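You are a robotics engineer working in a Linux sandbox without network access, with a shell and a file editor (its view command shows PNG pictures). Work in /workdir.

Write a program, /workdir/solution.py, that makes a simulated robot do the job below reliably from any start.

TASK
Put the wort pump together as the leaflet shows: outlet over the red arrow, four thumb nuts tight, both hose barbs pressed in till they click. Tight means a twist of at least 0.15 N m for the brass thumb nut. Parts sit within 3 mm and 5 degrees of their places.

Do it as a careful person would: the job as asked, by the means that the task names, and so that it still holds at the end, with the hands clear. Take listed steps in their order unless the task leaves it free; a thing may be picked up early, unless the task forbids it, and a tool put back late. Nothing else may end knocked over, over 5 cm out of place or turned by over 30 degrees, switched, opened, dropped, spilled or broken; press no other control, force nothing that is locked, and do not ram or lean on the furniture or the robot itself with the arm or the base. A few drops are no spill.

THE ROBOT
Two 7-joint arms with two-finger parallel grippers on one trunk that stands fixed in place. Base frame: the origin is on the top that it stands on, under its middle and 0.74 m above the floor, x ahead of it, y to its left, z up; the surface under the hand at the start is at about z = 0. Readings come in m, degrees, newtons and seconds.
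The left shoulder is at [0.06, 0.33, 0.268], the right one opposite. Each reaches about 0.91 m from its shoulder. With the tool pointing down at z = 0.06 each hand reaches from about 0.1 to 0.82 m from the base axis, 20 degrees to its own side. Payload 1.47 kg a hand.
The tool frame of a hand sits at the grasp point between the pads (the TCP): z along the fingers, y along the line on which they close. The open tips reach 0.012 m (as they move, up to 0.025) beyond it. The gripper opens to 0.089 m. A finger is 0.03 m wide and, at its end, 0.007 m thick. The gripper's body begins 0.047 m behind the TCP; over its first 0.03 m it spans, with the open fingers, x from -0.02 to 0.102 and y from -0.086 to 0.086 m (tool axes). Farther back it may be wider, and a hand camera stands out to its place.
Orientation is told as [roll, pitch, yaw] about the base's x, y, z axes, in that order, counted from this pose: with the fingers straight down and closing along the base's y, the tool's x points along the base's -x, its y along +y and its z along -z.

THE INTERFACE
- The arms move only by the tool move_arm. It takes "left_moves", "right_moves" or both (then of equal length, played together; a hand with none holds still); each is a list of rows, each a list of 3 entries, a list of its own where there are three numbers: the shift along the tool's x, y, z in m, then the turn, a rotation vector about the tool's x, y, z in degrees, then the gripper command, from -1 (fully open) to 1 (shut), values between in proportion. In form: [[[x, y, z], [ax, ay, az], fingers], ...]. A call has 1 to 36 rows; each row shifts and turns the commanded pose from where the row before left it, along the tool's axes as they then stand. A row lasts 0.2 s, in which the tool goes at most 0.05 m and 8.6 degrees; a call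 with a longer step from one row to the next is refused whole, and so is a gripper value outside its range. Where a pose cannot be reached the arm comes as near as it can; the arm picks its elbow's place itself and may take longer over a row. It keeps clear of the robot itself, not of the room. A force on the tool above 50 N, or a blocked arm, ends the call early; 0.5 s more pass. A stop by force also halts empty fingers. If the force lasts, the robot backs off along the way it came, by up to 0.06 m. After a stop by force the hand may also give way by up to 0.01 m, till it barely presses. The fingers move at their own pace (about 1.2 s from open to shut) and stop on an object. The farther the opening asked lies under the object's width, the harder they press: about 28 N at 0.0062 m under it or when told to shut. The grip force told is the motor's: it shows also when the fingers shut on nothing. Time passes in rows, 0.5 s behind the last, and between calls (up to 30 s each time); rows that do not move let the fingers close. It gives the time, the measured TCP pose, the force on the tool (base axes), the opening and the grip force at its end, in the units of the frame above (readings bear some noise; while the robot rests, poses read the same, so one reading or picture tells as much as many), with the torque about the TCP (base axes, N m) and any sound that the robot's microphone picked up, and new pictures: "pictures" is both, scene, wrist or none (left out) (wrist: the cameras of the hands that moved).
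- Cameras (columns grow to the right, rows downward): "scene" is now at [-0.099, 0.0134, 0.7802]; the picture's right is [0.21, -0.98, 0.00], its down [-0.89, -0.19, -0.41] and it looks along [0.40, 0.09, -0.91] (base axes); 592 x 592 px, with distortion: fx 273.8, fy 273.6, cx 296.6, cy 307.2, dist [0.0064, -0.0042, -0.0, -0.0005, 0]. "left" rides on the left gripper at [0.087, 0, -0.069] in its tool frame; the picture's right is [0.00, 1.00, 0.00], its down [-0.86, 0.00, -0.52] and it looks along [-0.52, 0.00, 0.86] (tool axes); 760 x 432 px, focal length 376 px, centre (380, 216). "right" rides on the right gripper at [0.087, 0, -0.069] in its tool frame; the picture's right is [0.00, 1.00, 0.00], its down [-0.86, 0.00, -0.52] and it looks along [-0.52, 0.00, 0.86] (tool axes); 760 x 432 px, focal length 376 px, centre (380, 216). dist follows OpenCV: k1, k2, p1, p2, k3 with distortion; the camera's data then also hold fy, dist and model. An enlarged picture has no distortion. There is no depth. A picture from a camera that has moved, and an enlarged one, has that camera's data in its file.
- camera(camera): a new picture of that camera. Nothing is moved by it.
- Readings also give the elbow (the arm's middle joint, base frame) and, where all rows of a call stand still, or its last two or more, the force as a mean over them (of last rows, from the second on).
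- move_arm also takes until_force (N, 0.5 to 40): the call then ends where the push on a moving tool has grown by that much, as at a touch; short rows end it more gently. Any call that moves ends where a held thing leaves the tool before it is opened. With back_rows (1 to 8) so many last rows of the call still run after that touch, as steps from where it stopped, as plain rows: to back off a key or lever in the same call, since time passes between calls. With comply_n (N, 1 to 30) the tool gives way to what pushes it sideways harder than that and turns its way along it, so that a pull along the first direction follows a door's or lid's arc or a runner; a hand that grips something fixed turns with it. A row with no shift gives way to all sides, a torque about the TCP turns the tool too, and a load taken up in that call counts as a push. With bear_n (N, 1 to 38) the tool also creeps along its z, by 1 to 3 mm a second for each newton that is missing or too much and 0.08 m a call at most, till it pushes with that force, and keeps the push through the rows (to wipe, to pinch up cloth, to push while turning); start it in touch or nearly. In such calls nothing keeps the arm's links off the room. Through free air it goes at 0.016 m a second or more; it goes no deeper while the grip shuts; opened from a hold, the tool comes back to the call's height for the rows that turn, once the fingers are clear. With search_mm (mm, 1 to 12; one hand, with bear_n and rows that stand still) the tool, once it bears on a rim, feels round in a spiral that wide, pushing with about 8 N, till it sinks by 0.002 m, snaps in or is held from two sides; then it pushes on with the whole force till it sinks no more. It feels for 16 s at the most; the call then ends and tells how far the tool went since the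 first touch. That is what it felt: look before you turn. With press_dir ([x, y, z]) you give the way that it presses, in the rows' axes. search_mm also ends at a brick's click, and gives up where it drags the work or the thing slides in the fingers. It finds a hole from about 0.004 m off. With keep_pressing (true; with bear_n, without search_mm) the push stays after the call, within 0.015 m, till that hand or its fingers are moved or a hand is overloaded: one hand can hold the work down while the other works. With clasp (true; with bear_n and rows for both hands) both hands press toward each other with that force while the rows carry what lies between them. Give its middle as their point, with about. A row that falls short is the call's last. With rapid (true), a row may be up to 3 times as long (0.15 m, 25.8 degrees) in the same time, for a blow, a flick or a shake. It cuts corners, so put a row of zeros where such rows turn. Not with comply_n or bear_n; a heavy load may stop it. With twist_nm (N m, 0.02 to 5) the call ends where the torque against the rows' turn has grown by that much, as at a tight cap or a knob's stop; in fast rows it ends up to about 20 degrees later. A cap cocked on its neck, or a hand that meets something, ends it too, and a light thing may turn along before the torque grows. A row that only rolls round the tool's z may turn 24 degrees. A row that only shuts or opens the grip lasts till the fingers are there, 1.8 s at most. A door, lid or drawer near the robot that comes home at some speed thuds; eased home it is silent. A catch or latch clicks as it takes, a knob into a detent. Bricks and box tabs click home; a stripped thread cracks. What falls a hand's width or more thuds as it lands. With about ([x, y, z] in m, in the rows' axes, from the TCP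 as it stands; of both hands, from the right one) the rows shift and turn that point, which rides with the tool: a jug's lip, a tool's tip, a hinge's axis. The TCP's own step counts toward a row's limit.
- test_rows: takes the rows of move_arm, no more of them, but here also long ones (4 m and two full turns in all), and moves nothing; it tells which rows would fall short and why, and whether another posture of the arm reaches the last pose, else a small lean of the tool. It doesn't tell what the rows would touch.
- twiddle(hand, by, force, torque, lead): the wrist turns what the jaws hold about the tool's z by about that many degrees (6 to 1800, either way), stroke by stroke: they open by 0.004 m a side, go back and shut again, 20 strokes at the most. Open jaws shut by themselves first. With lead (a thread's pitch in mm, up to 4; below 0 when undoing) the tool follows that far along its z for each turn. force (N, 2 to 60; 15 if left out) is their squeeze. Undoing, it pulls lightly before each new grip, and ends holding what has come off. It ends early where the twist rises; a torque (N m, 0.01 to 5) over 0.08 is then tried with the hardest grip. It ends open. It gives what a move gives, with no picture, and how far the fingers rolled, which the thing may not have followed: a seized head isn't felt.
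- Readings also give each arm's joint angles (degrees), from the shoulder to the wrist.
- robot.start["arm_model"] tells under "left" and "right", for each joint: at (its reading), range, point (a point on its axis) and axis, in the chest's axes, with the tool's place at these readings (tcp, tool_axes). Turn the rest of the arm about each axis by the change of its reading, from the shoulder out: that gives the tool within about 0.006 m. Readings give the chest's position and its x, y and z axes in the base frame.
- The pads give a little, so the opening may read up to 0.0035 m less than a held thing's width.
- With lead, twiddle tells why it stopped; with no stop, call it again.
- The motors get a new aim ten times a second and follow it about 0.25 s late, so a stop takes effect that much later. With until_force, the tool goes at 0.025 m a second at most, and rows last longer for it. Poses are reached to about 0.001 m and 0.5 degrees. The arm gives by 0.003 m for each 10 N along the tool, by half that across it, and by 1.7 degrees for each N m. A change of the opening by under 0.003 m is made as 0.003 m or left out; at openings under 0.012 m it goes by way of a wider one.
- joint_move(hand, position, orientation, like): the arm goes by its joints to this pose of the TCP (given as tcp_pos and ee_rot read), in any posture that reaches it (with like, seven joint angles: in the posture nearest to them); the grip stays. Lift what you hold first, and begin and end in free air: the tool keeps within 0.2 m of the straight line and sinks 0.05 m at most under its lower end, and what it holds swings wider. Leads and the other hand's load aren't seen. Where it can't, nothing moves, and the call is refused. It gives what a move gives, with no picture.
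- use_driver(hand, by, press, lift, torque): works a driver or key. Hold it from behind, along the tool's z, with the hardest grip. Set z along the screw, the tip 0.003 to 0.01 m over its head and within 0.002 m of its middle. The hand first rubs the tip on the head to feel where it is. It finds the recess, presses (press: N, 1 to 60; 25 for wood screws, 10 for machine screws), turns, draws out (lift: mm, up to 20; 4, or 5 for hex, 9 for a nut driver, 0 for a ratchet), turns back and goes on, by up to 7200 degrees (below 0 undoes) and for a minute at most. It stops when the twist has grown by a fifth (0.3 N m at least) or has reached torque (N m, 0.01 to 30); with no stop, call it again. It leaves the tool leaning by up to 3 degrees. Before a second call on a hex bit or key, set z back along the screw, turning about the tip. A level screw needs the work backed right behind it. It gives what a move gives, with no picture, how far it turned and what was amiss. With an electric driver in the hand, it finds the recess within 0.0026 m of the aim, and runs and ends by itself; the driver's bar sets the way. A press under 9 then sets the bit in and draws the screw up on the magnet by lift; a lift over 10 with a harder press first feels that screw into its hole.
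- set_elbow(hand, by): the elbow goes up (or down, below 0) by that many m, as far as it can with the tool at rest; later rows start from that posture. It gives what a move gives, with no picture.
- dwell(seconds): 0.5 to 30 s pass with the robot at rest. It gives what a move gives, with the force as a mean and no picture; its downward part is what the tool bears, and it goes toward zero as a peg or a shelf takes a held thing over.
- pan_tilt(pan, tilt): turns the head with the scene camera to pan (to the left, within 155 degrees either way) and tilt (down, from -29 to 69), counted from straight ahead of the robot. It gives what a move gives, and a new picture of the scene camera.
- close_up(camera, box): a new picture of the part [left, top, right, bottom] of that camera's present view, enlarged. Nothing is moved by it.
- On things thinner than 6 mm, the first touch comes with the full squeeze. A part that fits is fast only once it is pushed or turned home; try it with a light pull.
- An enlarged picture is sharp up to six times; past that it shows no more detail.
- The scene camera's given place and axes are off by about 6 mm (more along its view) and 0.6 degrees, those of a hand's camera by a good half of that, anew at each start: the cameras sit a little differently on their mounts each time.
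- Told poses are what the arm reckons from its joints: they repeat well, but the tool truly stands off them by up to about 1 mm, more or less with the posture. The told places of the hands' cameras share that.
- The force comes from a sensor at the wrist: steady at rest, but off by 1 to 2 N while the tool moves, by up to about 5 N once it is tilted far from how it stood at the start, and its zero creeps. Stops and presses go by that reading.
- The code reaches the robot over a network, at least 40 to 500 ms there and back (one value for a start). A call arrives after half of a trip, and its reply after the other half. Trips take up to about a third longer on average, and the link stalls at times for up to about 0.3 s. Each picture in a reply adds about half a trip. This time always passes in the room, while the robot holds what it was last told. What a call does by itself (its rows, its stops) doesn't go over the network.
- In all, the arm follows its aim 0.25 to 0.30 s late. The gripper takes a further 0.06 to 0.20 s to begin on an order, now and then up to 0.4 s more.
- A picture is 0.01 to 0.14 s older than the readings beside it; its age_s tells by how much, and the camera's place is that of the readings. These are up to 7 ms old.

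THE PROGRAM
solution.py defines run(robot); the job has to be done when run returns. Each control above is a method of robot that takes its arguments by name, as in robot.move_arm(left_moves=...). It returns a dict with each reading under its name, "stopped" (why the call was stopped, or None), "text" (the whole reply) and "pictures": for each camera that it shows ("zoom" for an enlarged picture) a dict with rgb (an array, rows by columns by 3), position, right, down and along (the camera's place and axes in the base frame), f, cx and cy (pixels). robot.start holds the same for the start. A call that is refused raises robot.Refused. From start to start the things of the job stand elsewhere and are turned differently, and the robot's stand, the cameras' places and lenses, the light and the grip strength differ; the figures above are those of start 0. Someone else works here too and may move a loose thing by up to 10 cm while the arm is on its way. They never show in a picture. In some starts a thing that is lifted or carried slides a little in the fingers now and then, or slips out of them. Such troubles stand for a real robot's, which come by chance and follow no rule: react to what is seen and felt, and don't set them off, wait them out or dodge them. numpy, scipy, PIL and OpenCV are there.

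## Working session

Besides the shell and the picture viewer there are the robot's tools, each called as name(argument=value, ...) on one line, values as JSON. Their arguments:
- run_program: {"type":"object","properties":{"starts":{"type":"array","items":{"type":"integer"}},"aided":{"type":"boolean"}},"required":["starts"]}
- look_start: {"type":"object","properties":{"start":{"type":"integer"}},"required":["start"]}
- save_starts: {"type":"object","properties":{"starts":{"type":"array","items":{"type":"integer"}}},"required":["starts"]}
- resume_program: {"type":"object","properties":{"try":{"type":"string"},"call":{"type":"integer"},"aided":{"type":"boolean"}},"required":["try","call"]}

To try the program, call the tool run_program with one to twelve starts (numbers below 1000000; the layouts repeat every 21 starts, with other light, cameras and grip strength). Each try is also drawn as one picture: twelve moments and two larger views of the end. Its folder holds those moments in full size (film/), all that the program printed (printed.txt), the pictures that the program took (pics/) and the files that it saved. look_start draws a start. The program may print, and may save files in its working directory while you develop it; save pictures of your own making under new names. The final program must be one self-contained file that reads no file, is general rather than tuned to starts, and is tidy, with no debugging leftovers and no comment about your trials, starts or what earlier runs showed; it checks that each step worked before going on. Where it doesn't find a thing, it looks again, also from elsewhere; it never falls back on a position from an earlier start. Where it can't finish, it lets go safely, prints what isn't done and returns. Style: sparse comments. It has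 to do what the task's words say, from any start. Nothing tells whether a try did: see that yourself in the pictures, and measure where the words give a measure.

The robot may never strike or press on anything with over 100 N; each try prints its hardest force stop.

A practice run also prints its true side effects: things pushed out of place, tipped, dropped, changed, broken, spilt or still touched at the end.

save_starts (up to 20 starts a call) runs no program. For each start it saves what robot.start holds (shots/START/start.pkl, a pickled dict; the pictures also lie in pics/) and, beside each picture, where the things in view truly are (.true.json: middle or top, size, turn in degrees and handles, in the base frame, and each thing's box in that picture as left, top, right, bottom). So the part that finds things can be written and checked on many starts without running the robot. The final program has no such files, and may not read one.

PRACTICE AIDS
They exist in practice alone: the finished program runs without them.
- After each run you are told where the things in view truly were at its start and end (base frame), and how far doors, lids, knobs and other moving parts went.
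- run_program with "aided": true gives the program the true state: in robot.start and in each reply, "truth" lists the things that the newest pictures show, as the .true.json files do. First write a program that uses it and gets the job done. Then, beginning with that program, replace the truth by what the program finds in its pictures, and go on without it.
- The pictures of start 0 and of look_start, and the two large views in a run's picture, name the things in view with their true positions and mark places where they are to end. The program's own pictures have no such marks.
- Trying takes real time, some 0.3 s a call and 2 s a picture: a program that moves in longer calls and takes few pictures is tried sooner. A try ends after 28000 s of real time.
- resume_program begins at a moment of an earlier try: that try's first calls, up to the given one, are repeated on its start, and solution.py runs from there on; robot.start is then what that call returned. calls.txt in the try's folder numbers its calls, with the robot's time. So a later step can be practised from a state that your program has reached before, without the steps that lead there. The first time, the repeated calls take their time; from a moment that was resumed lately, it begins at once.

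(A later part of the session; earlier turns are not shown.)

```bash
cd /workdir && cat src/45_detect.py src/50_rig.py
```

```text
# ---------------------------------------------------------------- finding parts

ON_SIDE, UPSIDE_DOWN = turn((0, 1, 0), 90), turn((0, 1, 0), 180)
BOARD_TOP = 0.028

# kind: colour, least share of that colour, least edge match, height in the parts board, radius on which it lies
LOOKS = {
    "motor": ("blue", 0.1, 0.28, None, None),
    "board": ("wood", 0.5, 0.3, None, None),
    "housing": ("dark", 0.4, 0.35, None, None),
    "cover": ("white", 0.4, 0.42, None, None),
    "impeller": ("orange", 0.45, 0.35, None, None),
    "seal": ("red", 0.12, 0.45, 0.036, None),
    "red barb": ("red", 0.6, 0.2, None, 0.011),
    "blue barb": ("blue", 0.6, 0.2, None, 0.011),
    "nut": ("yellow", 0.25, 0.5, None, 0.0112),
    "washer": ("green", 0.35, 0.55, 0.036, None),
    "sleeve": ("white", 0.3, 0.5, None, 0.007),
    "shaft": ("white", 0.12, 0.25, 0.004, 0.004),
}


def colour_masks(view):
    """For each colour, masks of the pixels that have it, the strictest first."""
    red, blue = np.moveaxis(chroma(view.rgb), 2, 0)
    green = greenness(view.rgb)
    light = view.smooth[..., 1] - np.median(view.smooth[..., 1][green] if green.any() else view.smooth[..., 1])
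    plain = (np.abs(red) < 0.13) & (np.abs(blue) < 0.22) & ~green
    yellow = (red > -0.14) & (red + blue < -0.42) & (blue < -0.45)
    glare = (view.rgb[..., :2].min(2) > 215) & (blue < red - 0.02)
    depth = cv2.GaussianBlur(red + blue, (0, 0), 1.2)
    window = 2 * int(np.clip(0.008 * view.scale(view.hit(view.size / 2, 0)), 3, 60)) + 1
    usual = cv2.medianBlur(np.clip(128 + 128 * depth[::4, ::4], 0, 255).astype(np.uint8), window) / 128 - 1
    return {
        "blue": [(blue - red > 0.4) & (blue > 0.12)],
        "red": [(red > 0.45) & (red + blue > 0.25)],
        "orange": [(red > r) & (blue < b) & (red + blue < 0.15) for r, b in ((0.25, -0.42), (0.12, -0.22))],
        "yellow": [yellow, yellow | glare | (red > -0.05) & (red + blue < -0.25)],
        "wood": [(red > 0.06) & (red < 0.4) & (blue < -0.12) & (blue > -0.6)],
        "green": [green & (depth < cv2.resize(usual, tuple(view.size)) - 0.08)],
        "white": [plain & (light > -0.45), plain & (light > 0.1)],
        "dark": [~green & (np.abs(red) < 0.25) & (np.abs(blue) < 0.25) & (light < -0.3)],
    }


def silhouette(view, solids):
    mask = np.zeros(view.rgb.shape[:2], np.uint8)
    for solid in solids:
        cv2.fillConvexPoly(mask, cv2.convexHull(np.round(view.project(solid.corners())).astype(np.int32)), 1)
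    return mask > 0


def resting_poses(kind, on_board, fallen):
    """How a part may rest: (axes, height of its origin, range of yaws that look different)."""
    shape, (stowed, side) = SHAPES[kind], LOOKS[kind][3:]
    floor = BOARD_TOP if on_board else 0.0
    upright = (np.eye(3), floor, min(shape.symmetry, 180 if kind in ("motor", "board") else 360))
    lying = [(ON_SIDE, floor + side, 180 if kind in ("sleeve", "shaft") else 360)] if side else []
    if stowed:
        poses = [(np.eye(3), stowed, 0)] if on_board else []
        return poses + (lying or [upright]) if fallen else poses
    if on_board and not fallen:
        return []
    if "barb" in kind:
        return lying + [upright] * fallen
    if fallen and kind in ("nut", "impeller", "cover"):
        lying.append((UPSIDE_DOWN, floor + shape.height, shape.symmetry))
    return [upright] + lying * fallen


def yaw_spread(shape, T):
    """The spread of a fit in which a part stays on what it rests on."""
    turns = shape.symmetry or abs(T[2, 2]) < 0.9
    return 0.003, 0.003, 0, 0, 0, 4.0 if turns else 0


def overlap(view, part, mask):
    """How well a part's silhouette and the mask around it cover each other, from 0 to 1."""
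    extent = max(np.linalg.norm(solid.corners() - part.middle, axis=1).max() for solid in part.solids())
    ticks = np.linspace(-1.2, 1.2, 60) * extent * view.scale(part.middle)
    pixels = view.project(part.middle) + np.stack(np.meshgrid(ticks, ticks), -1).reshape(-1, 2)
    u, v = np.round(pixels[view.shows(view.hit(pixels, part.middle[2]))]).astype(int).T
    patches = cv2.morphologyEx(mask.astype(np.uint8), cv2.MORPH_CLOSE, np.ones((5, 5), np.uint8))
    contours = cv2.findContours(patches, cv2.RETR_EXTERNAL, cv2.CHAIN_APPROX_SIMPLE)[0]
    patch, inside = cv2.drawContours(patches, contours, -1, 1, -1)[v, u] > 0, silhouette(view, part.solids())[v, u]
    return (patch & inside).sum() / max((patch | inside).sum(), 1)


def distinct(trials, count):
    """The best of the (match, frame) trials, leaving out those that are turned much like a better one."""
    kept = []
    for match, T in sorted(trials, key=lambda trial: -trial[0]):
        if len(kept) < count and all(angle_between(T, other) > 14 for _, other in kept):
            kept.append((match, T))
    return kept


def match_at(view, kind, mask, pixel, poses):
    """The part, in one of the poses, that best matches the edges and the mask near this pixel; or None."""
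    shape, trials, options = SHAPES[kind], [], []
    least_share, least_match = LOOKS[kind][1:3]
    for R, z, yaws in poses:
        middle = (R @ shape.middle)[2]
        at = view.hit(pixel, z + (0.01 if kind == "motor" else middle)) * (1, 1, 0) + UP * (z + middle)
        trials += [align(view, shape, posed(kind, yawed(yaw) @ R, at), 0.9 * max(shape.radius, shape.height / 2))
                   for yaw in np.arange(0, max(yaws, 1), 6 if shape.radius > 0.03 else 12)]
    for match, T in distinct(trials, 6):
        if match < 0.5 * least_match:
            break
        part = Part(kind, fit(view, shape, T, yaw_spread(shape, T), reach=0.05 * shape.radius + 0.001)[1])
        match, shown = align(view, shape, part.T, 0)[0], view.outline(shape, part.T)[3]
        inside = silhouette(view, part.solids())
        around = grown(inside, 0.25 * shape.radius * view.scale(part.middle) + 2) & ~grown(inside, 1)
        if match < least_match or shown < 0.25 or not inside.any() or not around.any():
            continue
        share, spill = mask[inside].mean(), mask[around].mean()
        part.score = match * min(1.0, (share - spill) / (1.5 * least_share))
        if share > max(least_share * shown, 1.7 * spill):
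            options.append(part)
    return max(options, key=lambda part: part.score * overlap(view, part, mask) ** 2, default=None)


def on_bench(bench, point):
    x, y, _ = apply(inverse(bench), point)
    return -BENCH[0] - 0.01 < x < 0.01 and abs(y) < BENCH[1] / 2 + 0.01


def grown(mask, pixels):
    return cv2.dilate(mask.astype(np.uint8), np.ones((2 * int(pixels) + 1,) * 2, np.uint8)) > 0


def blobs_of(view, mask, radius, least=0.15):
    """The middles of the patches in a mask that could be a part of this radius."""
    mask = cv2.morphologyEx(mask.astype(np.uint8), cv2.MORPH_CLOSE, np.ones((3, 3), np.uint8))
    _, _, stats, centres = cv2.connectedComponentsWithStats(mask)
    return [centres[i] for i in 1 + np.argsort(-stats[1:, 4])[:60]
            if least < stats[i, 4] / (view.scale(view.hit(centres[i], 0.02)) * radius) ** 2 < 16]


def detect(view, kinds, bench, known=(), fallen=False):
    """The parts of these kinds that show in a view, the best matches first."""
    masks, candidates, found = colour_masks(view), [], []
    board = next((p for p in known if p.kind == "board"), None)
    taken = silhouette(view, [s for p in known if p is not board for s in p.solids()])
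    free = ~grown(taken, 0.003 * view.scale(view.hit(view.size / 2, 0)))
    view = view.behind(s for p in known for s in p.solids())
    for kind, mask in [(k, m & free) for k in kinds for m in masks[LOOKS[k][0]]]:
        for pixel in blobs_of(view, mask, SHAPES[kind].radius):
            spot = view.hit(pixel, 0.035)
            done = any(p.kind == kind and inside[tuple(pixel[::-1].astype(int))] for p, inside in candidates)
            if done or not on_bench(bench, spot) or not view.shows(spot[None])[0]:
                continue
            on_board = board is not None and board.solids()[0].distance(spot * (1, 1, 0)) < 0.001
            part = match_at(view, kind, mask, pixel, resting_poses(kind, on_board, fallen))
            if part:
                candidates.append((part, silhouette(view, part.solids())))
    for part, inside in sorted(candidates, key=lambda candidate: -candidate[0].score):
        if not any((inside & other).sum() > 0.5 * min(inside.sum(), other.sum()) for _, other in found):
            found.append((part, inside))
    return [part for part, _ in found]


def traces_of(view, kind, bench, known):
    """Places, on the bench or on the known parts, that have the colour and about the size of a part of this kind."""
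    colour, radius, places = LOOKS[kind][0], SHAPES[kind].radius, []
    alike = silhouette(view, [s for part in known if LOOKS[part.kind][0] == colour for s in part.solids(0.003)])
    mask = colour_masks(view)[colour][0] & ~grown(alike, 0.003 * view.scale(view.hit(view.size / 2, 0)))
    supports = [s for part in known for s in part.solids()] + [TABLE]
    for pixel in blobs_of(view, mask, radius, 0.5):
        line = np.array([view.hit(pixel, z) for z in np.arange(0.15, 0, -0.003)])
        place = line[np.argmax(gap_to_solids(line[:, None], np.zeros(1), supports) < 0.007)]
        label = colour == "red" and any(p.kind == "motor" and p.solids()[0].distance(place) < 0.009 for p in known)
        if on_bench(bench, place) and view.shows(place[None])[0] and not label:
            places.append(place)
    return places


def meeting_point(views, pixels, near):
    across = [np.eye(3) - np.outer(ray, ray) for ray in (view.rays(pixel) for view, pixel in zip(views, pixels))]
    return np.linalg.solve(sum(across) + 1e-3 * np.eye(3), sum(A @ v.eye for A, v in zip(across, views)) + 1e-3 * near)


def attitudes(kind):
    """Axes in which a part may have come to rest on uneven ground."""
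    symmetry = SHAPES[kind].symmetry
    for tilt in range(0, 46 if symmetry else 91 if kind in REVERSIBLE else 181, 15):
        for towards in np.linspace(0, 360, max(1, round(24 * np.sin(np.radians(tilt)))), endpoint=False):
            yield from (yawed(towards) @ turn((0, 1, 0), tilt) @ yawed(yaw) for yaw in range(0, symmetry or 1, 12))


def settled(kind, T):
    """The frame, with a round part's y axis level, and moved to a way of resting if it is near to one."""
    part, axis = Part(kind, T), T[:3, 2]
    if not part.shape.symmetry:
        axis = -axis if kind in REVERSIBLE and axis[2] < 0 else axis
        T = posed(kind, yawed(heading(axis)) @ turn((0, 1, 0), np.degrees(np.arccos(axis[2]))), part.middle)
    for R, z, _ in resting_poses(kind, False, True) + resting_poses(kind, True, True):
        rest = posed(kind, yawed(heading(T[:3, 1]) - 90) @ R, part.middle)
        if angle_between(rest, T) < 6 and abs(rest[2, 3] - z) < 0.002:
            return shifted(rest, (z - rest[2, 3]) * UP)
    return T


def triangulate(views, kind, near):
    """The frame of a part that lies anyhow near a point, from views from several sides; or None."""
    shape, trials, options = SHAPES[kind], [], []
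    size = max(shape.radius, shape.height / 2)
    masks = [colour_masks(view)[LOOKS[kind][0]][0] for view in views]
    blobs = [min(blobs_of(view, mask, shape.radius, 0.5), default=None,
                 key=lambda pixel: np.linalg.norm(pixel - view.project(near))) for view, mask in zip(views, masks)]
    starts = [near]
    if sum(blob is not None for blob in blobs) > 1:
        starts.append(meeting_point(*zip(*[pair for pair in zip(views, blobs) if pair[1] is not None]), near))
    if np.linalg.norm(starts[-1] - near) < size:
        starts = starts[-1:]
    for start, R in [(start, R) for start in starts for R in attitudes(kind)]:
        slid = [align(view, shape, posed(kind, R, start), min(size, 0.012) + 0.003, view.T[:3, 2]) for view in views]
        middle = meeting_point(views, [view.project(apply(T, shape.middle)) for view, (_, T) in zip(views, slid)], start)
        trials.append((sum(match for match, _ in slid), posed(kind, R, middle)))
    spread = (0.004, 0.004, 0.004, 8, 8, 8)
    for _, T in distinct(trials, 12):
        first = 0.12 * size * views[0].scale(near) + 4
        x, share = adjust(shape, views, lambda y: [nudged(T, y, pivot=shape.middle)] * len(views), spread,
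                          [first, first, first / 1.5, first / 2.5, 2.5, 2])
        part = Part(kind, nudged(T, x, pivot=shape.middle))
        match = np.mean([align(view, shape, part.T, 0.0005)[0] for view in views])
        cover = np.mean([overlap(view, part, mask) for view, mask in zip(views, masks)])
        options.append((match * (0.1 + cover) ** 2, match, share, part))
    _, match, share, part = max(options, key=lambda option: option[0])
    dbg("located", kind, round(match, 2), round(share, 2), part.middle.round(4), round(part.tilt), round(heading(part.T[:3, 2])))
    for view in views: keep(view, shape, part.T, f"locate{views.index(view)}")
    return settled(kind, part.T) if match > 0.35 and share > 0.3 and part.bottom > -0.003 else None


# ---------------------------------------------------------------- the robot

SWIVELS = (0, -35, 35)


class Setback(Exception):
    """A step did not work; it may be tried again."""


def grip_for(opening):
    return float(np.interp(opening, (0, 0.0079, 0.022, 0.0446, 0.067, FULL_OPEN), (1, 0.8, 0.5, 0, -0.5, -1)))


class Hand:
    def __init__(self, name, start):
        self.name = name
        self.arm = Arm(start["arm_model"][name], np.array(start["chest position"]))
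        self.focal = start["pictures"][name]["f"]
        self.picture_size = np.array(start["pictures"][name]["rgb"].shape[1::-1])
        self.aim = None
        self.opening = FULL_OPEN
        self.mount = np.eye(4)
        self.calibrated = False
        self.load = None
        self.hold = None


class Rig:
    """Motion and cameras, with the obstacles that are known so far."""

    def __init__(self, robot):
        self.robot, self.state = robot, robot.start
        self.hands = [Hand(name, robot.start) for name in HANDS]
        for hand in self.hands:
            hand.aim = self.pose(hand)
        self.room, self.parts = [], []
        self.variety, self.random = 0.0, np.random.default_rng(0)

    def call(self, control, **arguments):
        reply = getattr(self.robot, control)(**arguments)
        if "left_tcp_pos" in reply:
            self.state = reply
        return reply

    def read(self, hand, what):
        return np.array(self.state[f"{hand.name}_{what}"], float)

    def pose(self, hand):
        R = Rotation.from_euler("xyz", self.read(hand, "ee_rot"), degrees=True).as_matrix()
        return frame(R @ FINGERS_DOWN, self.read(hand, "tcp_pos"))

    def joints(self, hand):
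        return self.read(hand, "joint angles")

    def width(self, hand):
        return float(self.read(hand, "width"))

    def other(self, hand):
        return self.hands[hand is self.hands[0]]

    def solids(self, exact=None):
        """All obstacles, with a margin around the loose parts except the one named exact."""
        near = [s for part in self.parts for s in part.solids(0.002 * (part.seat is None and part is not exact))]
        return self.room + CAMERA_MAST + near

    def balls(self, hand):
        """The hand as it is now, with what it holds."""
        balls = hand_balls(max(self.width(hand), hand.opening))
        if hand.load:
            shape = hand.load.shape
            middle = apply(hand.hold.T, shape.middle)
            balls = np.vstack([balls, [*middle, np.hypot(1.6 * shape.radius, shape.height / 2)]])
        return balls

    def body(self, hand, q=None):
        return arm_balls(hand.arm, self.joints(hand)[None] if q is None else q, self.balls(hand))

    # ---- moves

    def play(self, hand, rows, goal, **options):
        """Run rows that lead to the goal frame."""
        reply = self.call("move_arm", **{hand.name + "_moves": rows}, **options)
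        now = self.pose(hand)
        lost = np.linalg.norm(now[:3, 3] - goal[:3, 3]) > 0.0025 or angle_between(now, goal) > 1.2
        hand.aim = now if reply["stopped"] or lost or "bear_n" in options else goal
        return reply

    def line(self, hand, goal=None, opening=None, step=0.035, **options):
        """Move the tool straight to the goal frame."""
        goal = hand.aim if goal is None else goal
        hand.opening = hand.opening if opening is None else min(opening, FULL_OPEN)
        shift = goal[:3, 3] - hand.aim[:3, 3]
        spin = Rotation.from_matrix(goal[:3, :3] @ hand.aim[:3, :3].T).as_rotvec()
        count = int(np.clip(np.ceil(max(np.linalg.norm(shift) / step, np.degrees(np.linalg.norm(spin)) / 7)), 1, 36))
        rows = []
        for i in range(count):
            R = Rotation.from_rotvec(spin * i / count).as_matrix() @ hand.aim[:3, :3]
            rows.append([(R.T @ shift / count).tolist(), np.degrees(R.T @ spin / count).tolist(), grip_for(hand.opening)])
        return self.play(hand, rows, goal, **options)

    def glide(self, hand, goal, step):
        """A move in which nothing should be touched."""
        reply = self.line(hand, goal, step=step, until_force=7)
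        if reply["stopped"] or np.linalg.norm(self.pose(hand)[:3, 3] - goal[:3, 3]) > 0.004:
            raise Setback(f"the {hand.name} hand did not get where it should: {reply['stopped']}")

    def rise(self, hand):
        self.line(hand, shifted(hand.aim, 0.04 * UP), step=0.01)
        self.line(hand, shifted(hand.aim, 0.03 * UP))

    def gaps(self, hand):
        """A function that gives the least gap around the whole arm for each posture."""
        balls, solids = self.balls(hand), self.solids() + [CLUTTER]
        other = self.body(self.other(hand))
        return lambda q: np.minimum(*arm_gaps(hand.arm, q, balls, solids, other))

    def swing(self, hand, q, splits=2):
        start = self.joints(hand)
        T = hand.arm.forward(q)[2][0]
        angles = Rotation.from_matrix(T[:3, :3] @ FINGERS_DOWN).as_euler("xyz", degrees=True)
        try:
            reply = self.call("joint_move", hand=hand.name, position=T[:3, 3].tolist(),
                              orientation=angles.tolist(), like=q.tolist())
        except self.robot.Refused as why:
            if not splits:
                raise Setback(f"the {hand.name} arm refused a move: {why}")
            self.swing(hand, (start + q) / 2, splits - 1)
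            return self.swing(hand, q, splits - 1)
        hand.aim = self.pose(hand) if reply["stopped"] else T
        if reply["stopped"]:
            raise Setback(f"the {hand.name} arm stopped: {reply['stopped']}")

    def travel(self, hand, q, then=()):
        """Go to a posture by way of free air, with the other arm out of the way of it and of those after it."""
        self.make_way(hand, [*np.linspace(self.joints(hand), q, 6)[1:], *then])
        self.follow(hand, q)

    def follow(self, hand, q):
        if np.abs(q - self.joints(hand)).max() < 1:
            return
        route = find_route(hand.arm, self.joints(hand), q, self.gaps(hand))
        if route is None:
            raise Setback(f"no free way for the {hand.name} arm")
        for stop in route:
            start = self.joints(hand)
            for posture in np.linspace(start, stop, int(np.abs((stop - start)[:6]).max() // 70) + 2)[1:]:
                self.swing(hand, posture)

    def rests(self, hand):
        """Folded postures high above the bench, turned to various sides, that keep clear of the room."""
        q = np.array([(hand.arm.sense * turned, -45, 0, 115, 0, 110, 0) for turned in range(-120, 121, 15)], float)
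        q[:, 6] = np.clip(self.joints(hand)[6], -120, 120)
        centres, radii = self.body(hand, q)
        return q[gap_to_solids(centres[:, 6:], radii[6:], self.room + CAMERA_MAST) > 0.035]

    def park(self, hand):
        rests = self.rests(hand)
        self.follow(hand, rests[np.argmin(np.abs(rests[:, 0]))])

    def make_way(self, hand, postures):
        """Turn the idle arm away, if it is too near to these postures of the working one."""
        idle = self.other(hand)
        centres, radii = self.body(hand, np.array(postures))
        options = np.vstack([self.joints(idle), self.rests(idle)])
        bodies, other_radii = self.body(idle, options)
        gaps = np.array([gap_between(centres, radii, b[None, 5:], other_radii[5:]).min() for b in bodies])
        if gaps[0] > min(0.09, gaps.max() - 0.005):
            return
        present = gap_between(bodies, other_radii, *self.body(hand))
        merit = np.minimum(gaps, 0.12) - 1e-4 * np.abs(options[:, 0]) - (present < 0.02)
        self.follow(idle, options[1 + np.argmax(merit[1:])])

    def leeway(self, hand, q, balls, solids):
        """For each posture the room around the links, that around the hand, and the degrees left to the joints."""
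        centres, radii = self.body(self.other(hand))
        column = centres[:, :5], radii[:5] + (0, 0, 0, 0.02, 0.04)
        slack = np.c_[q - hand.arm.low, hand.arm.high - q, q[:, 3] - 18].min(1)
        return (*arm_gaps(hand.arm, q, balls, solids, column), slack)

    def reach(self, hand, tools, balls, rise=0.0, back=0.0, exact=None):
        """For each tool frame, the merit of the best way to it, and the postures at that way's start and end.

        The way comes along the tool for the length back, and then straight down by rise."""
        tools, arm = np.asarray(tools), hand.arm
        merits, ways = np.full(len(tools), -np.inf), np.zeros((len(tools), 2, 7))
        solids = self.solids(exact) + [TABLE]
        above = frame(p=UP * rise) @ tools
        behind = above @ frame(p=(0, 0, -back))
        free = np.linalg.norm(tools[:, :2, 3] - arm.base[:2], axis=1) < 1.0
        for stage in (tools, above, (above + behind) / 2):
            free &= gap_to_solids(placed_balls(stage, balls), balls[:, 3], solids) > 0
        index, upper = arm.postures(behind[free], SWIVELS) if free.any() else ([], None)
        if not len(index):
            return merits, ways
        index = np.flatnonzero(free)[index]
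        lower, reached = arm.solve(tools[index], upper)
        links, fingers, slack = np.min([self.leeway(hand, q, balls, solids) for q in (upper, lower)], 0)
        merit = (10 * np.minimum(links, 0.04) + 30 * np.minimum(fingers, 0.008) + 0.012 * np.minimum(slack, 20)
                 - 0.002 * np.abs(upper[:, 2]) - 0.0006 * np.abs(upper - self.joints(hand)).max(1)
                 + self.variety * self.random.uniform(-1, 1, len(upper)))
        for k in np.flatnonzero(reached & (links > 0.006) & (fingers > -0.0003) & (slack > 4)):
            if merit[k] > merits[index[k]]:
                merits[index[k]], ways[index[k]] = merit[k], (upper[k], lower[k])
        return merits, ways

    # ---- cameras

    def blockers(self, hand=None):
        """What may stand between the bench and a hand's camera, or the head's."""
        things = self.room + CAMERA_MAST[:-1]
        for each in self.hands:
            centres, radii = self.body(each)
            count = 6 if each is hand else len(radii)
            things.append(Balls(centres[0, :count], radii[:count]))
        if hand:
            things += finger_solids(self.pose(hand), self.width(hand))
        return things

    def viewpoints(self, hand, target, distance, leans):
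        """Ways to aim a hand's camera at a point, with nothing in between: merits, postures, tool frames."""
        tools = np.array([frame(R, target - R @ (CAMERA_AT + distance * CAMERA_LOOK))
                          for lean in leans for R in (tool_axes(yaw, lean) for yaw in range(0, 360, 15))])
        merits, ways = self.reach(hand, tools, self.balls(hand) + (0, 0, 0, 0.012))
        blockers = self.room + CAMERA_MAST[:-1]
        good = [k for k in np.flatnonzero(np.isfinite(merits))
                if not hidden(blockers, apply(tools[k], CAMERA_AT), target[None])[0]]
        return merits[good], ways[good, 0], tools[good]

    def look(self, hand, at=None, span=None):
        """A picture from a hand's camera, enlarged to show about span metres around a point if one is given."""
        if at is None:
            picture = self.call("camera", camera=hand.name)["pictures"][hand.name]
            return View(picture, hand.mount, self.blockers(hand))
        size, across = hand.picture_size, np.array([0, 1.0, 0])
        camera = frame(np.c_[across, np.cross(CAMERA_LOOK, across), CAMERA_LOOK], CAMERA_AT)
        x, y, z = apply(inverse(self.pose(hand) @ camera @ hand.mount), at)
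        z = max(z, 0.03)
        half = size / 2 / np.clip(size[1] * z / hand.focal / span, 1, 6)
        middle = np.clip(size / 2 + hand.focal * np.array([x, y]) / z, half, size - half)
        crop = [int(round(v)) for v in (*(middle - half), *(middle + half))]
        return View(self.call("close_up", camera=hand.name, box=crop)["pictures"]["zoom"], hand.mount,
                    self.blockers(hand))

    def look_from_head(self, whole, at, span):
        half = min(whole.size[0] / 2, span / 2 * whole.scale(at))
        middle = np.clip(whole.project(at), half, whole.size - half)
        crop = [int(round(v)) for v in (*(middle - half), *(middle + half))]
        return View(self.call("close_up", camera="scene", box=crop)["pictures"]["zoom"], blockers=self.blockers())

    def map_room(self, view):
        self.bench = find_bench(view)
        self.leaflet = find_leaflet(view, self.bench)
        depth, half = BENCH[0], BENCH[1] / 2
        wall = box((0, -3, -1), (1, 3, 2), 0.018)
        beside = [box((-depth, s * (half + 0.35) - 0.3, -1), (0, s * (half + 0.35) + 0.3, 0.24)) for s in (1, -1)]
        sheet = box((0, -LEAFLET_WIDTH / 2, -0.01), (0.1, LEAFLET_WIDTH / 2, LEAFLET_SLANT), 0.009)
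        self.room = [s.at(self.bench) for s in [wall] + beside] + [sheet.at(self.leaflet)]
```

```bash
cd /workdir && cat src/60_world.py src/70_plan.py
```

```text
# ---------------------------------------------------------------- what lies where

COUNTS = {"housing": 1, "shaft": 1, "washer": 2, "impeller": 1, "seal": 1, "sleeve": 4, "cover": 1, "nut": 4,
          "red barb": 1, "blue barb": 1}
LABEL = np.array([(x, y, 0.008) for x in np.linspace(0.048, 0.07, 8) for y in np.linspace(-0.02, 0.02, 12)])


def level(T, z=0.0):
    return frame(yawed(heading(T[:3, 0])), (T[0, 3], T[1, 3], z))


class World(Rig):
    """Keeps track of the parts."""

    def __init__(self, robot):
        super().__init__(robot)
        self.motor = self.board = None
        self.arrow_seen = False
        self.mishaps, self.stale, self.hint = False, False, None
        self.doubt = 0.03

    @property
    def fitted(self):
        return [part for part in self.parts if part.seat is not None and part is not self.motor]

    def loose(self, kind):
        return sorted((p for p in self.parts if p.kind == kind and p.seat is None), key=lambda p: -p.score)

    def move_motor(self, T):
        for part in [self.motor] + self.fitted:
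            part.T = T @ part.seat

    def note(self, view, hand=None):
        """Take in the loose parts that a view shows, and forget those that it shows to be gone."""
        known = [p for p in [self.motor, self.board] + self.fitted if p]
        kinds = [k for k, n in COUNTS.items() if sum(p.kind == k for p in self.fitted) < n]
        seen = detect(view, kinds, self.bench, known, self.mishaps)
        view = view.behind(s for p in known for s in p.solids(0.003))
        for part in seen:
            part.score *= 1.3 if hand else 1
        for old in [p for p in self.parts if p not in known]:
            twin = min(seen, key=lambda p: np.linalg.norm(p.middle - old.middle), default=None)
            same = twin and twin.kind == old.kind
            near = max(0.018, 0.7 * max(2 * old.shape.radius, old.shape.height)) if same else 0.014
            if twin and np.linalg.norm(twin.middle - old.middle) < near:
                if twin.score > (0.6 if hand else 1) * old.score:
                    old.kind, old.shape, old.T, old.score = twin.kind, twin.shape, twin.T, twin.score
                seen.remove(twin)
            elif (hand and view.contains(view.project(old.middle), 40) and view.outline(old.shape, old.T)[3] > 0.9
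                  and align(view, old.shape, old.T, 0.012)[0] < LOOKS[old.kind][2]):
                self.parts.remove(old)
        self.parts += seen
        for kind, count in COUNTS.items():
            ranked = self.loose(kind)
            wanted = count - sum(p.kind == kind for p in self.fitted)
            self.parts = [p for p in self.parts if p not in ranked[wanted:] or p.score > 0.7 * ranked[0].score]
        self.unseen &= ~view.shows(self.spots, 25)

    def find_large(self, whole, kind):
        pixels = [p for mask in colour_masks(whole)[LOOKS[kind][0]] for p in blobs_of(whole, mask, 0.05)]
        for spot in [s for s in whole.hit(np.reshape(pixels, (-1, 2)), 0.03) if on_bench(self.bench, s)][:3]:
            found = detect(self.look_from_head(whole, spot, 0.42), [kind], self.bench)
            if found:
                return found[0]
        return None

    def overview(self, swivel=0):
        """Fold the arms away and take a picture of the bench with the head's camera."""
        for hand in self.hands:
            self.park(hand)
        pan = heading(apply(self.bench, (-0.45, 0, 0)) - self.robot.start["pictures"]["scene"]["position"])
        return View(self.call("pan_tilt", pan=pan + swivel, tilt=60)["pictures"]["scene"])

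    def scan(self, whole):
        for x in (-0.22, -0.62):
            for y in (0.36, 0, -0.36):
                self.note(self.look_from_head(whole, apply(self.bench, (x, y, 0)), 0.5))

    def survey(self):
        self.map_room(View(self.robot.start["pictures"]["scene"]))
        self.room.append(box((-1, -1, 0), (1, 1, 0.15)))
        for swivel in (0, 15, -15):
            whole = self.overview(swivel)
            self.map_room(whole)
            self.motor = self.motor or self.find_large(whole, "motor")
            self.board = self.board or self.find_large(whole, "board")
            if self.motor and self.board:
                break
        else:
            raise Setback("the motor or the parts board is not to be seen")
        self.motor.seat = np.eye(4)
        self.parts = [self.motor, self.board]
        grid = np.mgrid[-BENCH[0] + 0.02:-0.02:0.025, -BENCH[1] / 2 + 0.02:BENCH[1] / 2:0.025, 0.012:1]
        spots = apply(self.bench, grid.reshape(3, -1).T)
        room = gap_to_solids(spots[:, None], np.zeros(1), self.room + CAMERA_MAST + self.motor.solids())
        self.spots = spots[(room > 0.005) & np.all([np.linalg.norm(spots - h.arm.base, axis=1) > 0.07
                                                    for h in self.hands], 0)]
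        self.spots[self.board.solids()[0].distance(self.spots) < 0, 2] += BOARD_TOP
        self.unseen = np.ones(len(self.spots), bool)
        self.scan(whole)

    def resurvey(self):
        """Look over the bench again, since something is not where it was."""
        whole = self.overview(self.random.uniform(-8, 8))
        view, stack = self.look_from_head(whole, self.motor.middle, 0.42), Stack(self.fitted)
        match, T = max((align(view, stack, level(self.motor.T) @ frame(yawed(yaw)), 0.13)
                        for yaw in range(-42, 43, 6)), key=lambda trial: trial[0])
        T = fit(view, stack, T, yaw_spread(self.motor.shape, T), reach=0.004)[1]
        dbg("resurvey", round(match, 2), (T - self.motor.T)[:3, 3].round(3), round(angle_between(T, self.motor.T), 1))
        if match > 0.25 and (np.linalg.norm((T - self.motor.T)[:3, 3]) > 0.015 or angle_between(T, self.motor.T) > 4):
            self.move_motor(T)
        board = self.find_large(whole, "board")
        if board and np.linalg.norm(board.middle - self.board.middle) > 0.012:
            self.parts = [p for p in self.parts if self.board.solids()[0].distance(p.middle * (1, 1, 0)) > 0]
            self.board = board
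            self.parts.append(board)
        self.scan(whole)
        self.stale, self.doubt = False, 0.03

    def calibrate(self, hand):
        """Find how the hand's camera sits on its mount, from views of the motor from several sides."""
        target = apply(self.motor.T, (0, 0, 0.075))
        merits, postures, tools = self.viewpoints(hand, target, 0.25, (0, 30))
        if len(tools) < 4:
            raise Setback(f"the {hand.name} camera cannot look at the motor")
        chosen = [int(np.argmax(merits))]
        while len(chosen) < 4:
            apart = np.array([[angle_between(T, tools[k]) for k in chosen] for T in tools]).min(1)
            chosen.append(int(np.argmax(apart + 120 * merits)))
        views, guesses, stack = [], [], Stack(self.fitted)
        hand.mount = np.eye(4)
        for k in sorted(chosen, key=lambda k: postures[k, 6]):
            self.travel(hand, postures[k])
            views.append(self.look(hand, target, 0.21))
            guesses.append(self.match_pump(views[-1], 0.03))
        base = level(np.mean(guesses, 0))

        def motor(x):
            return nudged(base, x[6:])

        def place(x):
            return [v.T @ inverse(nudged(np.eye(4), x[:6])) @ inverse(v.T) @ motor(x) for v in views]

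        spread = np.array([0.004] * 3 + [0.4] * 3 + [0.01, 0.01, 0.0004, 0.05, 0.05, 2])
        corners = box((-0.05, -0.05, 0.01), (0.05, 0.05, 0.11)).corners()
        start = least_squares(lambda x: np.r_[np.concatenate(
            [(apply(T, corners) - apply(G, corners)).ravel() / 0.001 for T, G in zip(place(x * spread), guesses)]), x],
            np.zeros(12)).x * spread
        x, share = adjust(stack, views, place, spread, (4, 3, 2.5, 2, 2), start=start)
        if share < 0.35:
            raise Setback(f"the {hand.name} camera's views of the motor do not agree")
        hand.mount = nudged(np.eye(4), x[:6])
        self.move_motor(motor(x))
        if not self.arrow_seen:
            self.find_arrow(views, place(x))
        hand.calibrated = True

    def find_arrow(self, views, frames):
        """Turn the motor's frame so that its x points to the red label."""
        red = np.zeros(2)
        for view, T in zip(views, frames):
            mask = colour_masks(view)["red"][0]
            for side in (0, 1):
                pixels = view.project(apply(T, LABEL @ yawed(180 * side)))
                u, v = np.round(pixels[view.contains(pixels)]).astype(int).T
                red[side] += mask[v, u].sum()
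        if red.max() < 15 + 4 * red.min():
            raise Setback("the red arrow is not to be seen")
        self.arrow_seen = True
        self.move_motor(self.motor.T @ frame(yawed(180 * np.argmax(red))))

    def match_pump(self, view, reach):
        """The motor's frame as this view shows it."""
        stack = Stack(self.fitted)
        start = level(self.motor.T)
        match, T = align(view, stack, start, reach)
        share, T = fit(view, stack, T, (0.003, 0.003, 0.002, 0.25, 0.25, 1.5), reach=0.002)
        dbg("pump", round(match, 2), round(share, 2), ((T - self.motor.T)[:3, 3] * 1000).round(1), round(angle_between(T, self.motor.T), 2))
        keep(view, stack, T, "pump")
        if share < 0.3 or match < 0.2:
            self.stale = True
            raise Setback("the pump is not where it was")
        return T

    def search(self, kind):
        """Look with the hands' cameras where no camera has seen yet; the next search looks everywhere."""
        while self.unseen.any() and not self.loose(kind):
            spots = self.spots[self.unseen]
            crowd = (np.linalg.norm(spots[:, None] - spots, axis=2) < 0.08).sum(1)
            away = np.linalg.norm(spots - (self.motor.T[:3, 3] if self.hint is None else self.hint), axis=1)
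            target = spots[np.argmax((self.hint is None) * 0.005 * crowd - away)]
            dbg("inspect", kind, target.round(2), self.unseen.sum())
            self.unseen &= np.linalg.norm(self.spots - target, axis=1) > 0.04
            self.inspect(target, spots)
        if not self.loose(kind):
            self.unseen[:], self.mishaps = True, True
            raise Setback(f"no {kind} is to be seen")

    def inspect(self, target, spots):
        """Look at a point from where most of the spots near it show."""
        near = spots[np.linalg.norm(spots - target, axis=1) < 0.13]
        blockers = self.room + CAMERA_MAST[:-1] + [s for p in (self.motor, self.board) for s in p.solids(0.005)]
        for hand in self.hands:
            centres, radii = self.body(hand)
            blockers.append(Balls(centres[0, :5], radii[:5]))
        options = []
        for hand in self.hands:
            for merit, q, tool in zip(*self.viewpoints(hand, target, 0.3, (0, 15, 30, 50))):
                shown = ~hidden(blockers, apply(tool, CAMERA_AT), np.vstack([target, near]))
                if shown[0]:
                    options.append((shown.mean() + 0.3 * merit + 0.1 * hand.calibrated, hand, q))
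        if options:
            _, hand, q = max(options, key=lambda option: option[0])
            self.travel(hand, q)
            self.note(self.look(hand), hand)


# ---------------------------------------------------------------- choosing a grasp

# kind: width where it is gripped, height of the finger tips on it, how far above its seat it may be let go
GRIPS = {
    "housing": (0.058, 0.030, 0.0),
    "shaft": (0.008, 0.037, 0.004),
    "washer": (0.022, 0.001, 0.037),
    "impeller": (0.040, 0.010, 0.03),
    "seal": (0.0087, 0.003, 0.005),
    "sleeve": (0.014, 0.004, 0.018),
    "cover": (0.024, 0.011, 0.0),
    "nut": (0.0224, 0.005, 0.001),
    "red barb": (0.022, 0.0135, 0.005),
    "blue barb": (0.022, 0.0135, 0.005),
}
PAD = 0.015
SEAL_WALL, SHAFT_TIP = 0.0246, 0.117
PICK_BACK, SEAT_RISE = 0.05, 0.075
PICK_PLAY, SEAT_PLAY = 0.010, 0.005
NUT_OPEN, NUT_TIPS = 0.031, 0.127


@dataclass
class Hold:
    """How a part sits in the jaws: its frame in the tool's."""
    T: np.ndarray
    width: float
    cost: float = 0.0
    failures: int = 0

    @property
    def lean(self):
        return float(np.degrees(np.arccos(np.clip(-self.T[2, 2], -1, 1))))


@dataclass
class Way:
    """A way for a hand to come down on a part, or with one."""
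    hand: Hand
    hold: Hold
    tool: np.ndarray
    postures: np.ndarray
    merit: float
    drop: float = 0.0


def tool_over(yaw, lean, width, beside, height):
    """A tool frame whose pads have their lowest corner at this height and this far beside the z axis."""
    R, side = tool_axes(yaw, lean), 1 if lean >= 0 else -1
    return frame(R, yawed(yaw) @ (side * beside, 0, height) - R @ (-side * PAD, 0, tip_reach(width)))


def upright_holds(part):
    width, tips, _ = GRIPS[part.kind]
    yaws = {"housing": (0, 15, -15, 180, 165, 195), "cover": (0, 22, 45, 68)}.get(part.kind, (0,))
    for lean in (0, 12, -12, 25, 40, 55, 70):
        beside = max(PAD - 0.0004 * abs(lean), 0.004) * np.cos(np.radians(lean))
        for yaw in yaws:
            tool = tool_over(yaw, lean, width, beside, max(tips, 0.0018 - part.T[2, 3]))
            if part.kind != "seal":
                yield Hold(inverse(tool), width, 0.012 * abs(lean))
            elif lean == 0:
                yield from (Hold(inverse(shifted(tool, (0, side, 0))), width) for side in (SEAL_WALL, -SEAL_WALL))


def lying_holds(part):
    """Holds across a part that lies on its side, and from end to end."""
    width, tips, _ = GRIPS[part.kind]
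    radius, length = LOOKS[part.kind][4], part.shape.height
    rest = frame(ON_SIDE, radius * UP)
    for yaw, lean, cost in [(0, a, 0.008 * abs(a - 55)) for a in (55, 45, 65, 30, 15, 0, -12)] + [
            (180, a, 0.46 + 0.02 * abs(a)) for a in (0, -12, 15, 30, 50)]:
        slope = np.radians(abs(lean) + 0.01)
        gentle = min(2 * PAD * np.cos(slope), (radius - 0.002) / np.tan(slope))
        toward_foot = gentle if (yaw == 0) == (lean >= 0) else (radius - 0.002) * np.tan(slope)
        for slide in (0, 0.004, -0.01):
            tool = shifted(tool_over(yaw, lean, width, 0, 0.002), (tips + slide + toward_foot, 0, 0))
            yield Hold(inverse(tool) @ rest, width, cost + 30 * abs(slide))
    for yaw, lean in [(y, a) for y in (90, -90) for a in (0, -12, 15, 30, 50)] if length > 0.03 else []:
        tool = shifted(tool_over(yaw, lean, length, PAD - 0.00028 * abs(lean), 0.002), (length / 2, 0, 0))
        yield Hold(inverse(tool) @ rest, length, 0.8)


def holds_on(part):
    return list(upright_holds(part) if part.upright else lying_holds(part))


def lift_for(part):
    """How far a part has to rise to come free."""
    return 0.03 if part.kind == "shaft" and part.upright else 0.018


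def spins(kind, T):
    """Frames in which a part looks and rests just as in this one."""
    if T[2, 2] > 0.9:
        return [T @ frame(yawed(a)) for a in range(0, 360, SHAPES[kind].symmetry or 15)]
    return [T] + [T @ frame(turn((1, 0, 0), 180), UP * SHAPES[kind].height)] * (kind in ("sleeve", "shaft"))


class Planner(World):
    def ways_to_take(self, hand, part, hold):
        """Ways to take the part with this hold, the best first."""
        tools = [T @ inverse(hold.T) for T in spins(part.kind, part.T)]
        balls = hand_balls(hold.width + PICK_PLAY, hold.width)
        merits, postures = self.reach(hand, tools, balls, lift_for(part), PICK_BACK, part)
        return [Way(hand, hold, tools[k], postures[k], merits[k] - hold.cost)
                for k in np.argsort(-merits) if np.isfinite(merits[k])]

    def ways_to_put(self, hand, kind, hold, place, drop=0.0):
        """Ways to bring a part with this hold to a place, or as near above it as the fingers can go."""
        balls = hand_balls(hold.width + SEAT_PLAY, hold.width)
        tools = np.array([T @ inverse(hold.T) for T in spins(kind, place)])
        drops, solids = np.zeros(len(tools)), self.solids() + [TABLE]
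        while drops.max() < drop - 1e-6:
            tight = gap_to_solids(placed_balls(tools, balls), balls[:, 3], solids) < 0.0008
            if not tight.any():
                break
            tools[tight, 2, 3] += 0.001
            drops += 0.001 * tight
        merits, postures = self.reach(hand, tools, balls, SEAT_RISE - drops.min())
        merits -= 25 * (drops - drops.min())
        return [Way(hand, hold, tools[k], postures[k], merits[k], drops[k])
                for k in np.argsort(-merits) if np.isfinite(merits[k])]

    def ways_to_seat(self, hand, kind, hold, seat):
        if hold.width != GRIPS[kind][0] or hold.lean > 95:
            return []
        drop = min(GRIPS[kind][2], SHAFT_TIP - 0.002 - seat[2, 3] if kind == "washer" else 1)
        return self.ways_to_put(hand, kind, hold, self.motor.T @ seat, drop)

    def direct_plan(self, part, seat, known):
        """The best way to take a part so that the same hand can seat it; known keeps the ways to seat it."""
        best = None
        for hold in sorted(holds_on(part), key=lambda hold: hold.cost):
            for hand in self.hands if best is None or best.merit < 1.7 - hold.cost else []:
                key = hand.name, hold.T.round(4).tobytes()
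                ways = self.ways_to_take(hand, part, hold) if known.get(key, True) else []
                if ways and key not in known:
                    known[key] = self.ways_to_seat(hand, part.kind, hold, seat)
                if ways and known[key]:
                    ways[0].merit += known[key][0].merit - 0.15 * (not hand.calibrated)
                    best = ways[0] if best is None or ways[0].merit > best.merit else best
        return best

    def free_spots(self, part):
        """Places on the bench with room for the part, well apart, the handiest for both arms first."""
        spots = self.spots[~self.unseen] * (1, 1, 0)
        room = gap_to_solids(spots[:, None] + 0.01 * UP, np.zeros(1), self.solids())
        reaches = np.array([np.linalg.norm(spots - hand.arm.base, axis=1) for hand in self.hands])
        inner = np.abs(apply(inverse(self.bench), spots)[:, :2] + (BENCH[0] / 2, 0)) < np.array(BENCH) / 2 - 0.08
        merit = (3 * np.minimum(room, 0.08) - np.abs(reaches - 0.45).max(0)
                 - 0.5 * np.linalg.norm(spots - self.motor.T[:3, 3], axis=1))
        chosen = []
        for k in np.argsort(-merit):
            if (len(chosen) < 12 and inner[k].all() and room[k] > 1.8 * part.shape.radius + 0.02
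                    and all(np.linalg.norm(spots[k] - spot) > 0.07 for spot in chosen)):
                chosen.append(spots[k])
        return chosen

    def layovers(self, part, spot):
        """Frames in which the part can be set down on a spot."""
        if part.kind == "shaft" or "barb" in part.kind:
            R, z, yaws = ON_SIDE, LOOKS[part.kind][4], 360
        else:
            R, z, yaws = np.eye(3), 0, part.shape.symmetry
        middle = R @ part.shape.middle * (1, 1, 0)
        return [frame(yawed(yaw) @ R, spot + z * UP - yawed(yaw) @ middle) for yaw in range(0, max(yaws, 1), 45)]

    def relay_plan(self, part, seat, known):
        """A way to take a part, and a place to set it down from which it can be seated."""
        takes, best = [], None
        for hand in self.hands:
            ways = [way for hold in holds_on(part) for way in self.ways_to_take(hand, part, hold)[:1]]
            takes += sorted(ways, key=lambda way: -way.merit)[:3]
        for tried, spot in enumerate(self.free_spots(part) if takes else []):
            for place in self.layovers(part, spot):
                puts = [(way.merit + put.merit, way) for way in takes
                        for put in self.ways_to_put(way.hand, part.kind, way.hold, place, 0.006)[:1]]
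                onward = self.direct_plan(Part(part.kind, place), seat, known) if puts else None
                if onward:
                    merit, way = max(puts, key=lambda put: put[0])
                    if best is None or merit + onward.merit > best[0]:
                        best = merit + onward.merit, way, place
            if best and tried:
                break
        return best and best[1:]

    def ways_from_above(self, hand, point, balls):
        """Ways to bring the upright tool down to a point."""
        tools = [frame(tool_axes(yaw), point) for yaw in range(0, 360, 15)]
        merits, postures = self.reach(hand, tools, balls, SEAT_RISE)
        return [Way(hand, None, tools[k], postures[k], merits[k] - 0.3 * (not hand.calibrated))
                for k in np.flatnonzero(np.isfinite(merits))]

    def screwing_plan(self, nut):
        """The way to a nut from which the hand can roll farthest, with the postures of that roll, 12 degrees apart."""
        balls = hand_balls(NUT_OPEN, GRIPS["nut"][0])
        balls[:3, 3] += 0.008
        point = apply(self.motor.T, (*nut.seat[:2, 3], NUT_TIPS + tip_reach(GRIPS["nut"][0])))
        options, solids = [], self.solids() + [TABLE]
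        for hand in self.hands:
            ways = self.ways_from_above(hand, point, balls)
            sweep, free = [np.array([way.postures[1] for way in ways])], []
            for roll in range(12, 265, 12) if ways else ():
                q, reached = hand.arm.solve(np.array([way.tool for way in ways]) @ frame(yawed(roll)), sweep[-1])
                links, fingers, slack = self.leeway(hand, q, balls, solids)
                sweep.append(q)
                free.append(reached & (links > 0.015) & (fingers > 0) & (slack > 10))
            for k, way in enumerate(ways):
                steps = np.cumprod(np.array(free)[:, k]).sum() // 2 * 2
                way.postures = np.vstack([way.postures[0], np.array(sweep)[:steps + 1, k]])
                options += [(way.merit + 0.06 * steps, way, 12 * steps)] * int(steps >= 4)
        if not options:
            raise Setback("no room to turn the nut")
        return max(options, key=lambda option: option[0])[1:]

    def pressing_plan(self, barb):
        point = apply(barb.T, (0, 0, barb.shape.height + 0.005 + tip_reach(0)))
        ways = [way for hand in self.hands for way in self.ways_from_above(hand, point, hand_balls(0))]
        if not ways:
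            raise Setback(f"no way to press on the {barb.kind}")
        return max(ways, key=lambda way: way.merit)
```

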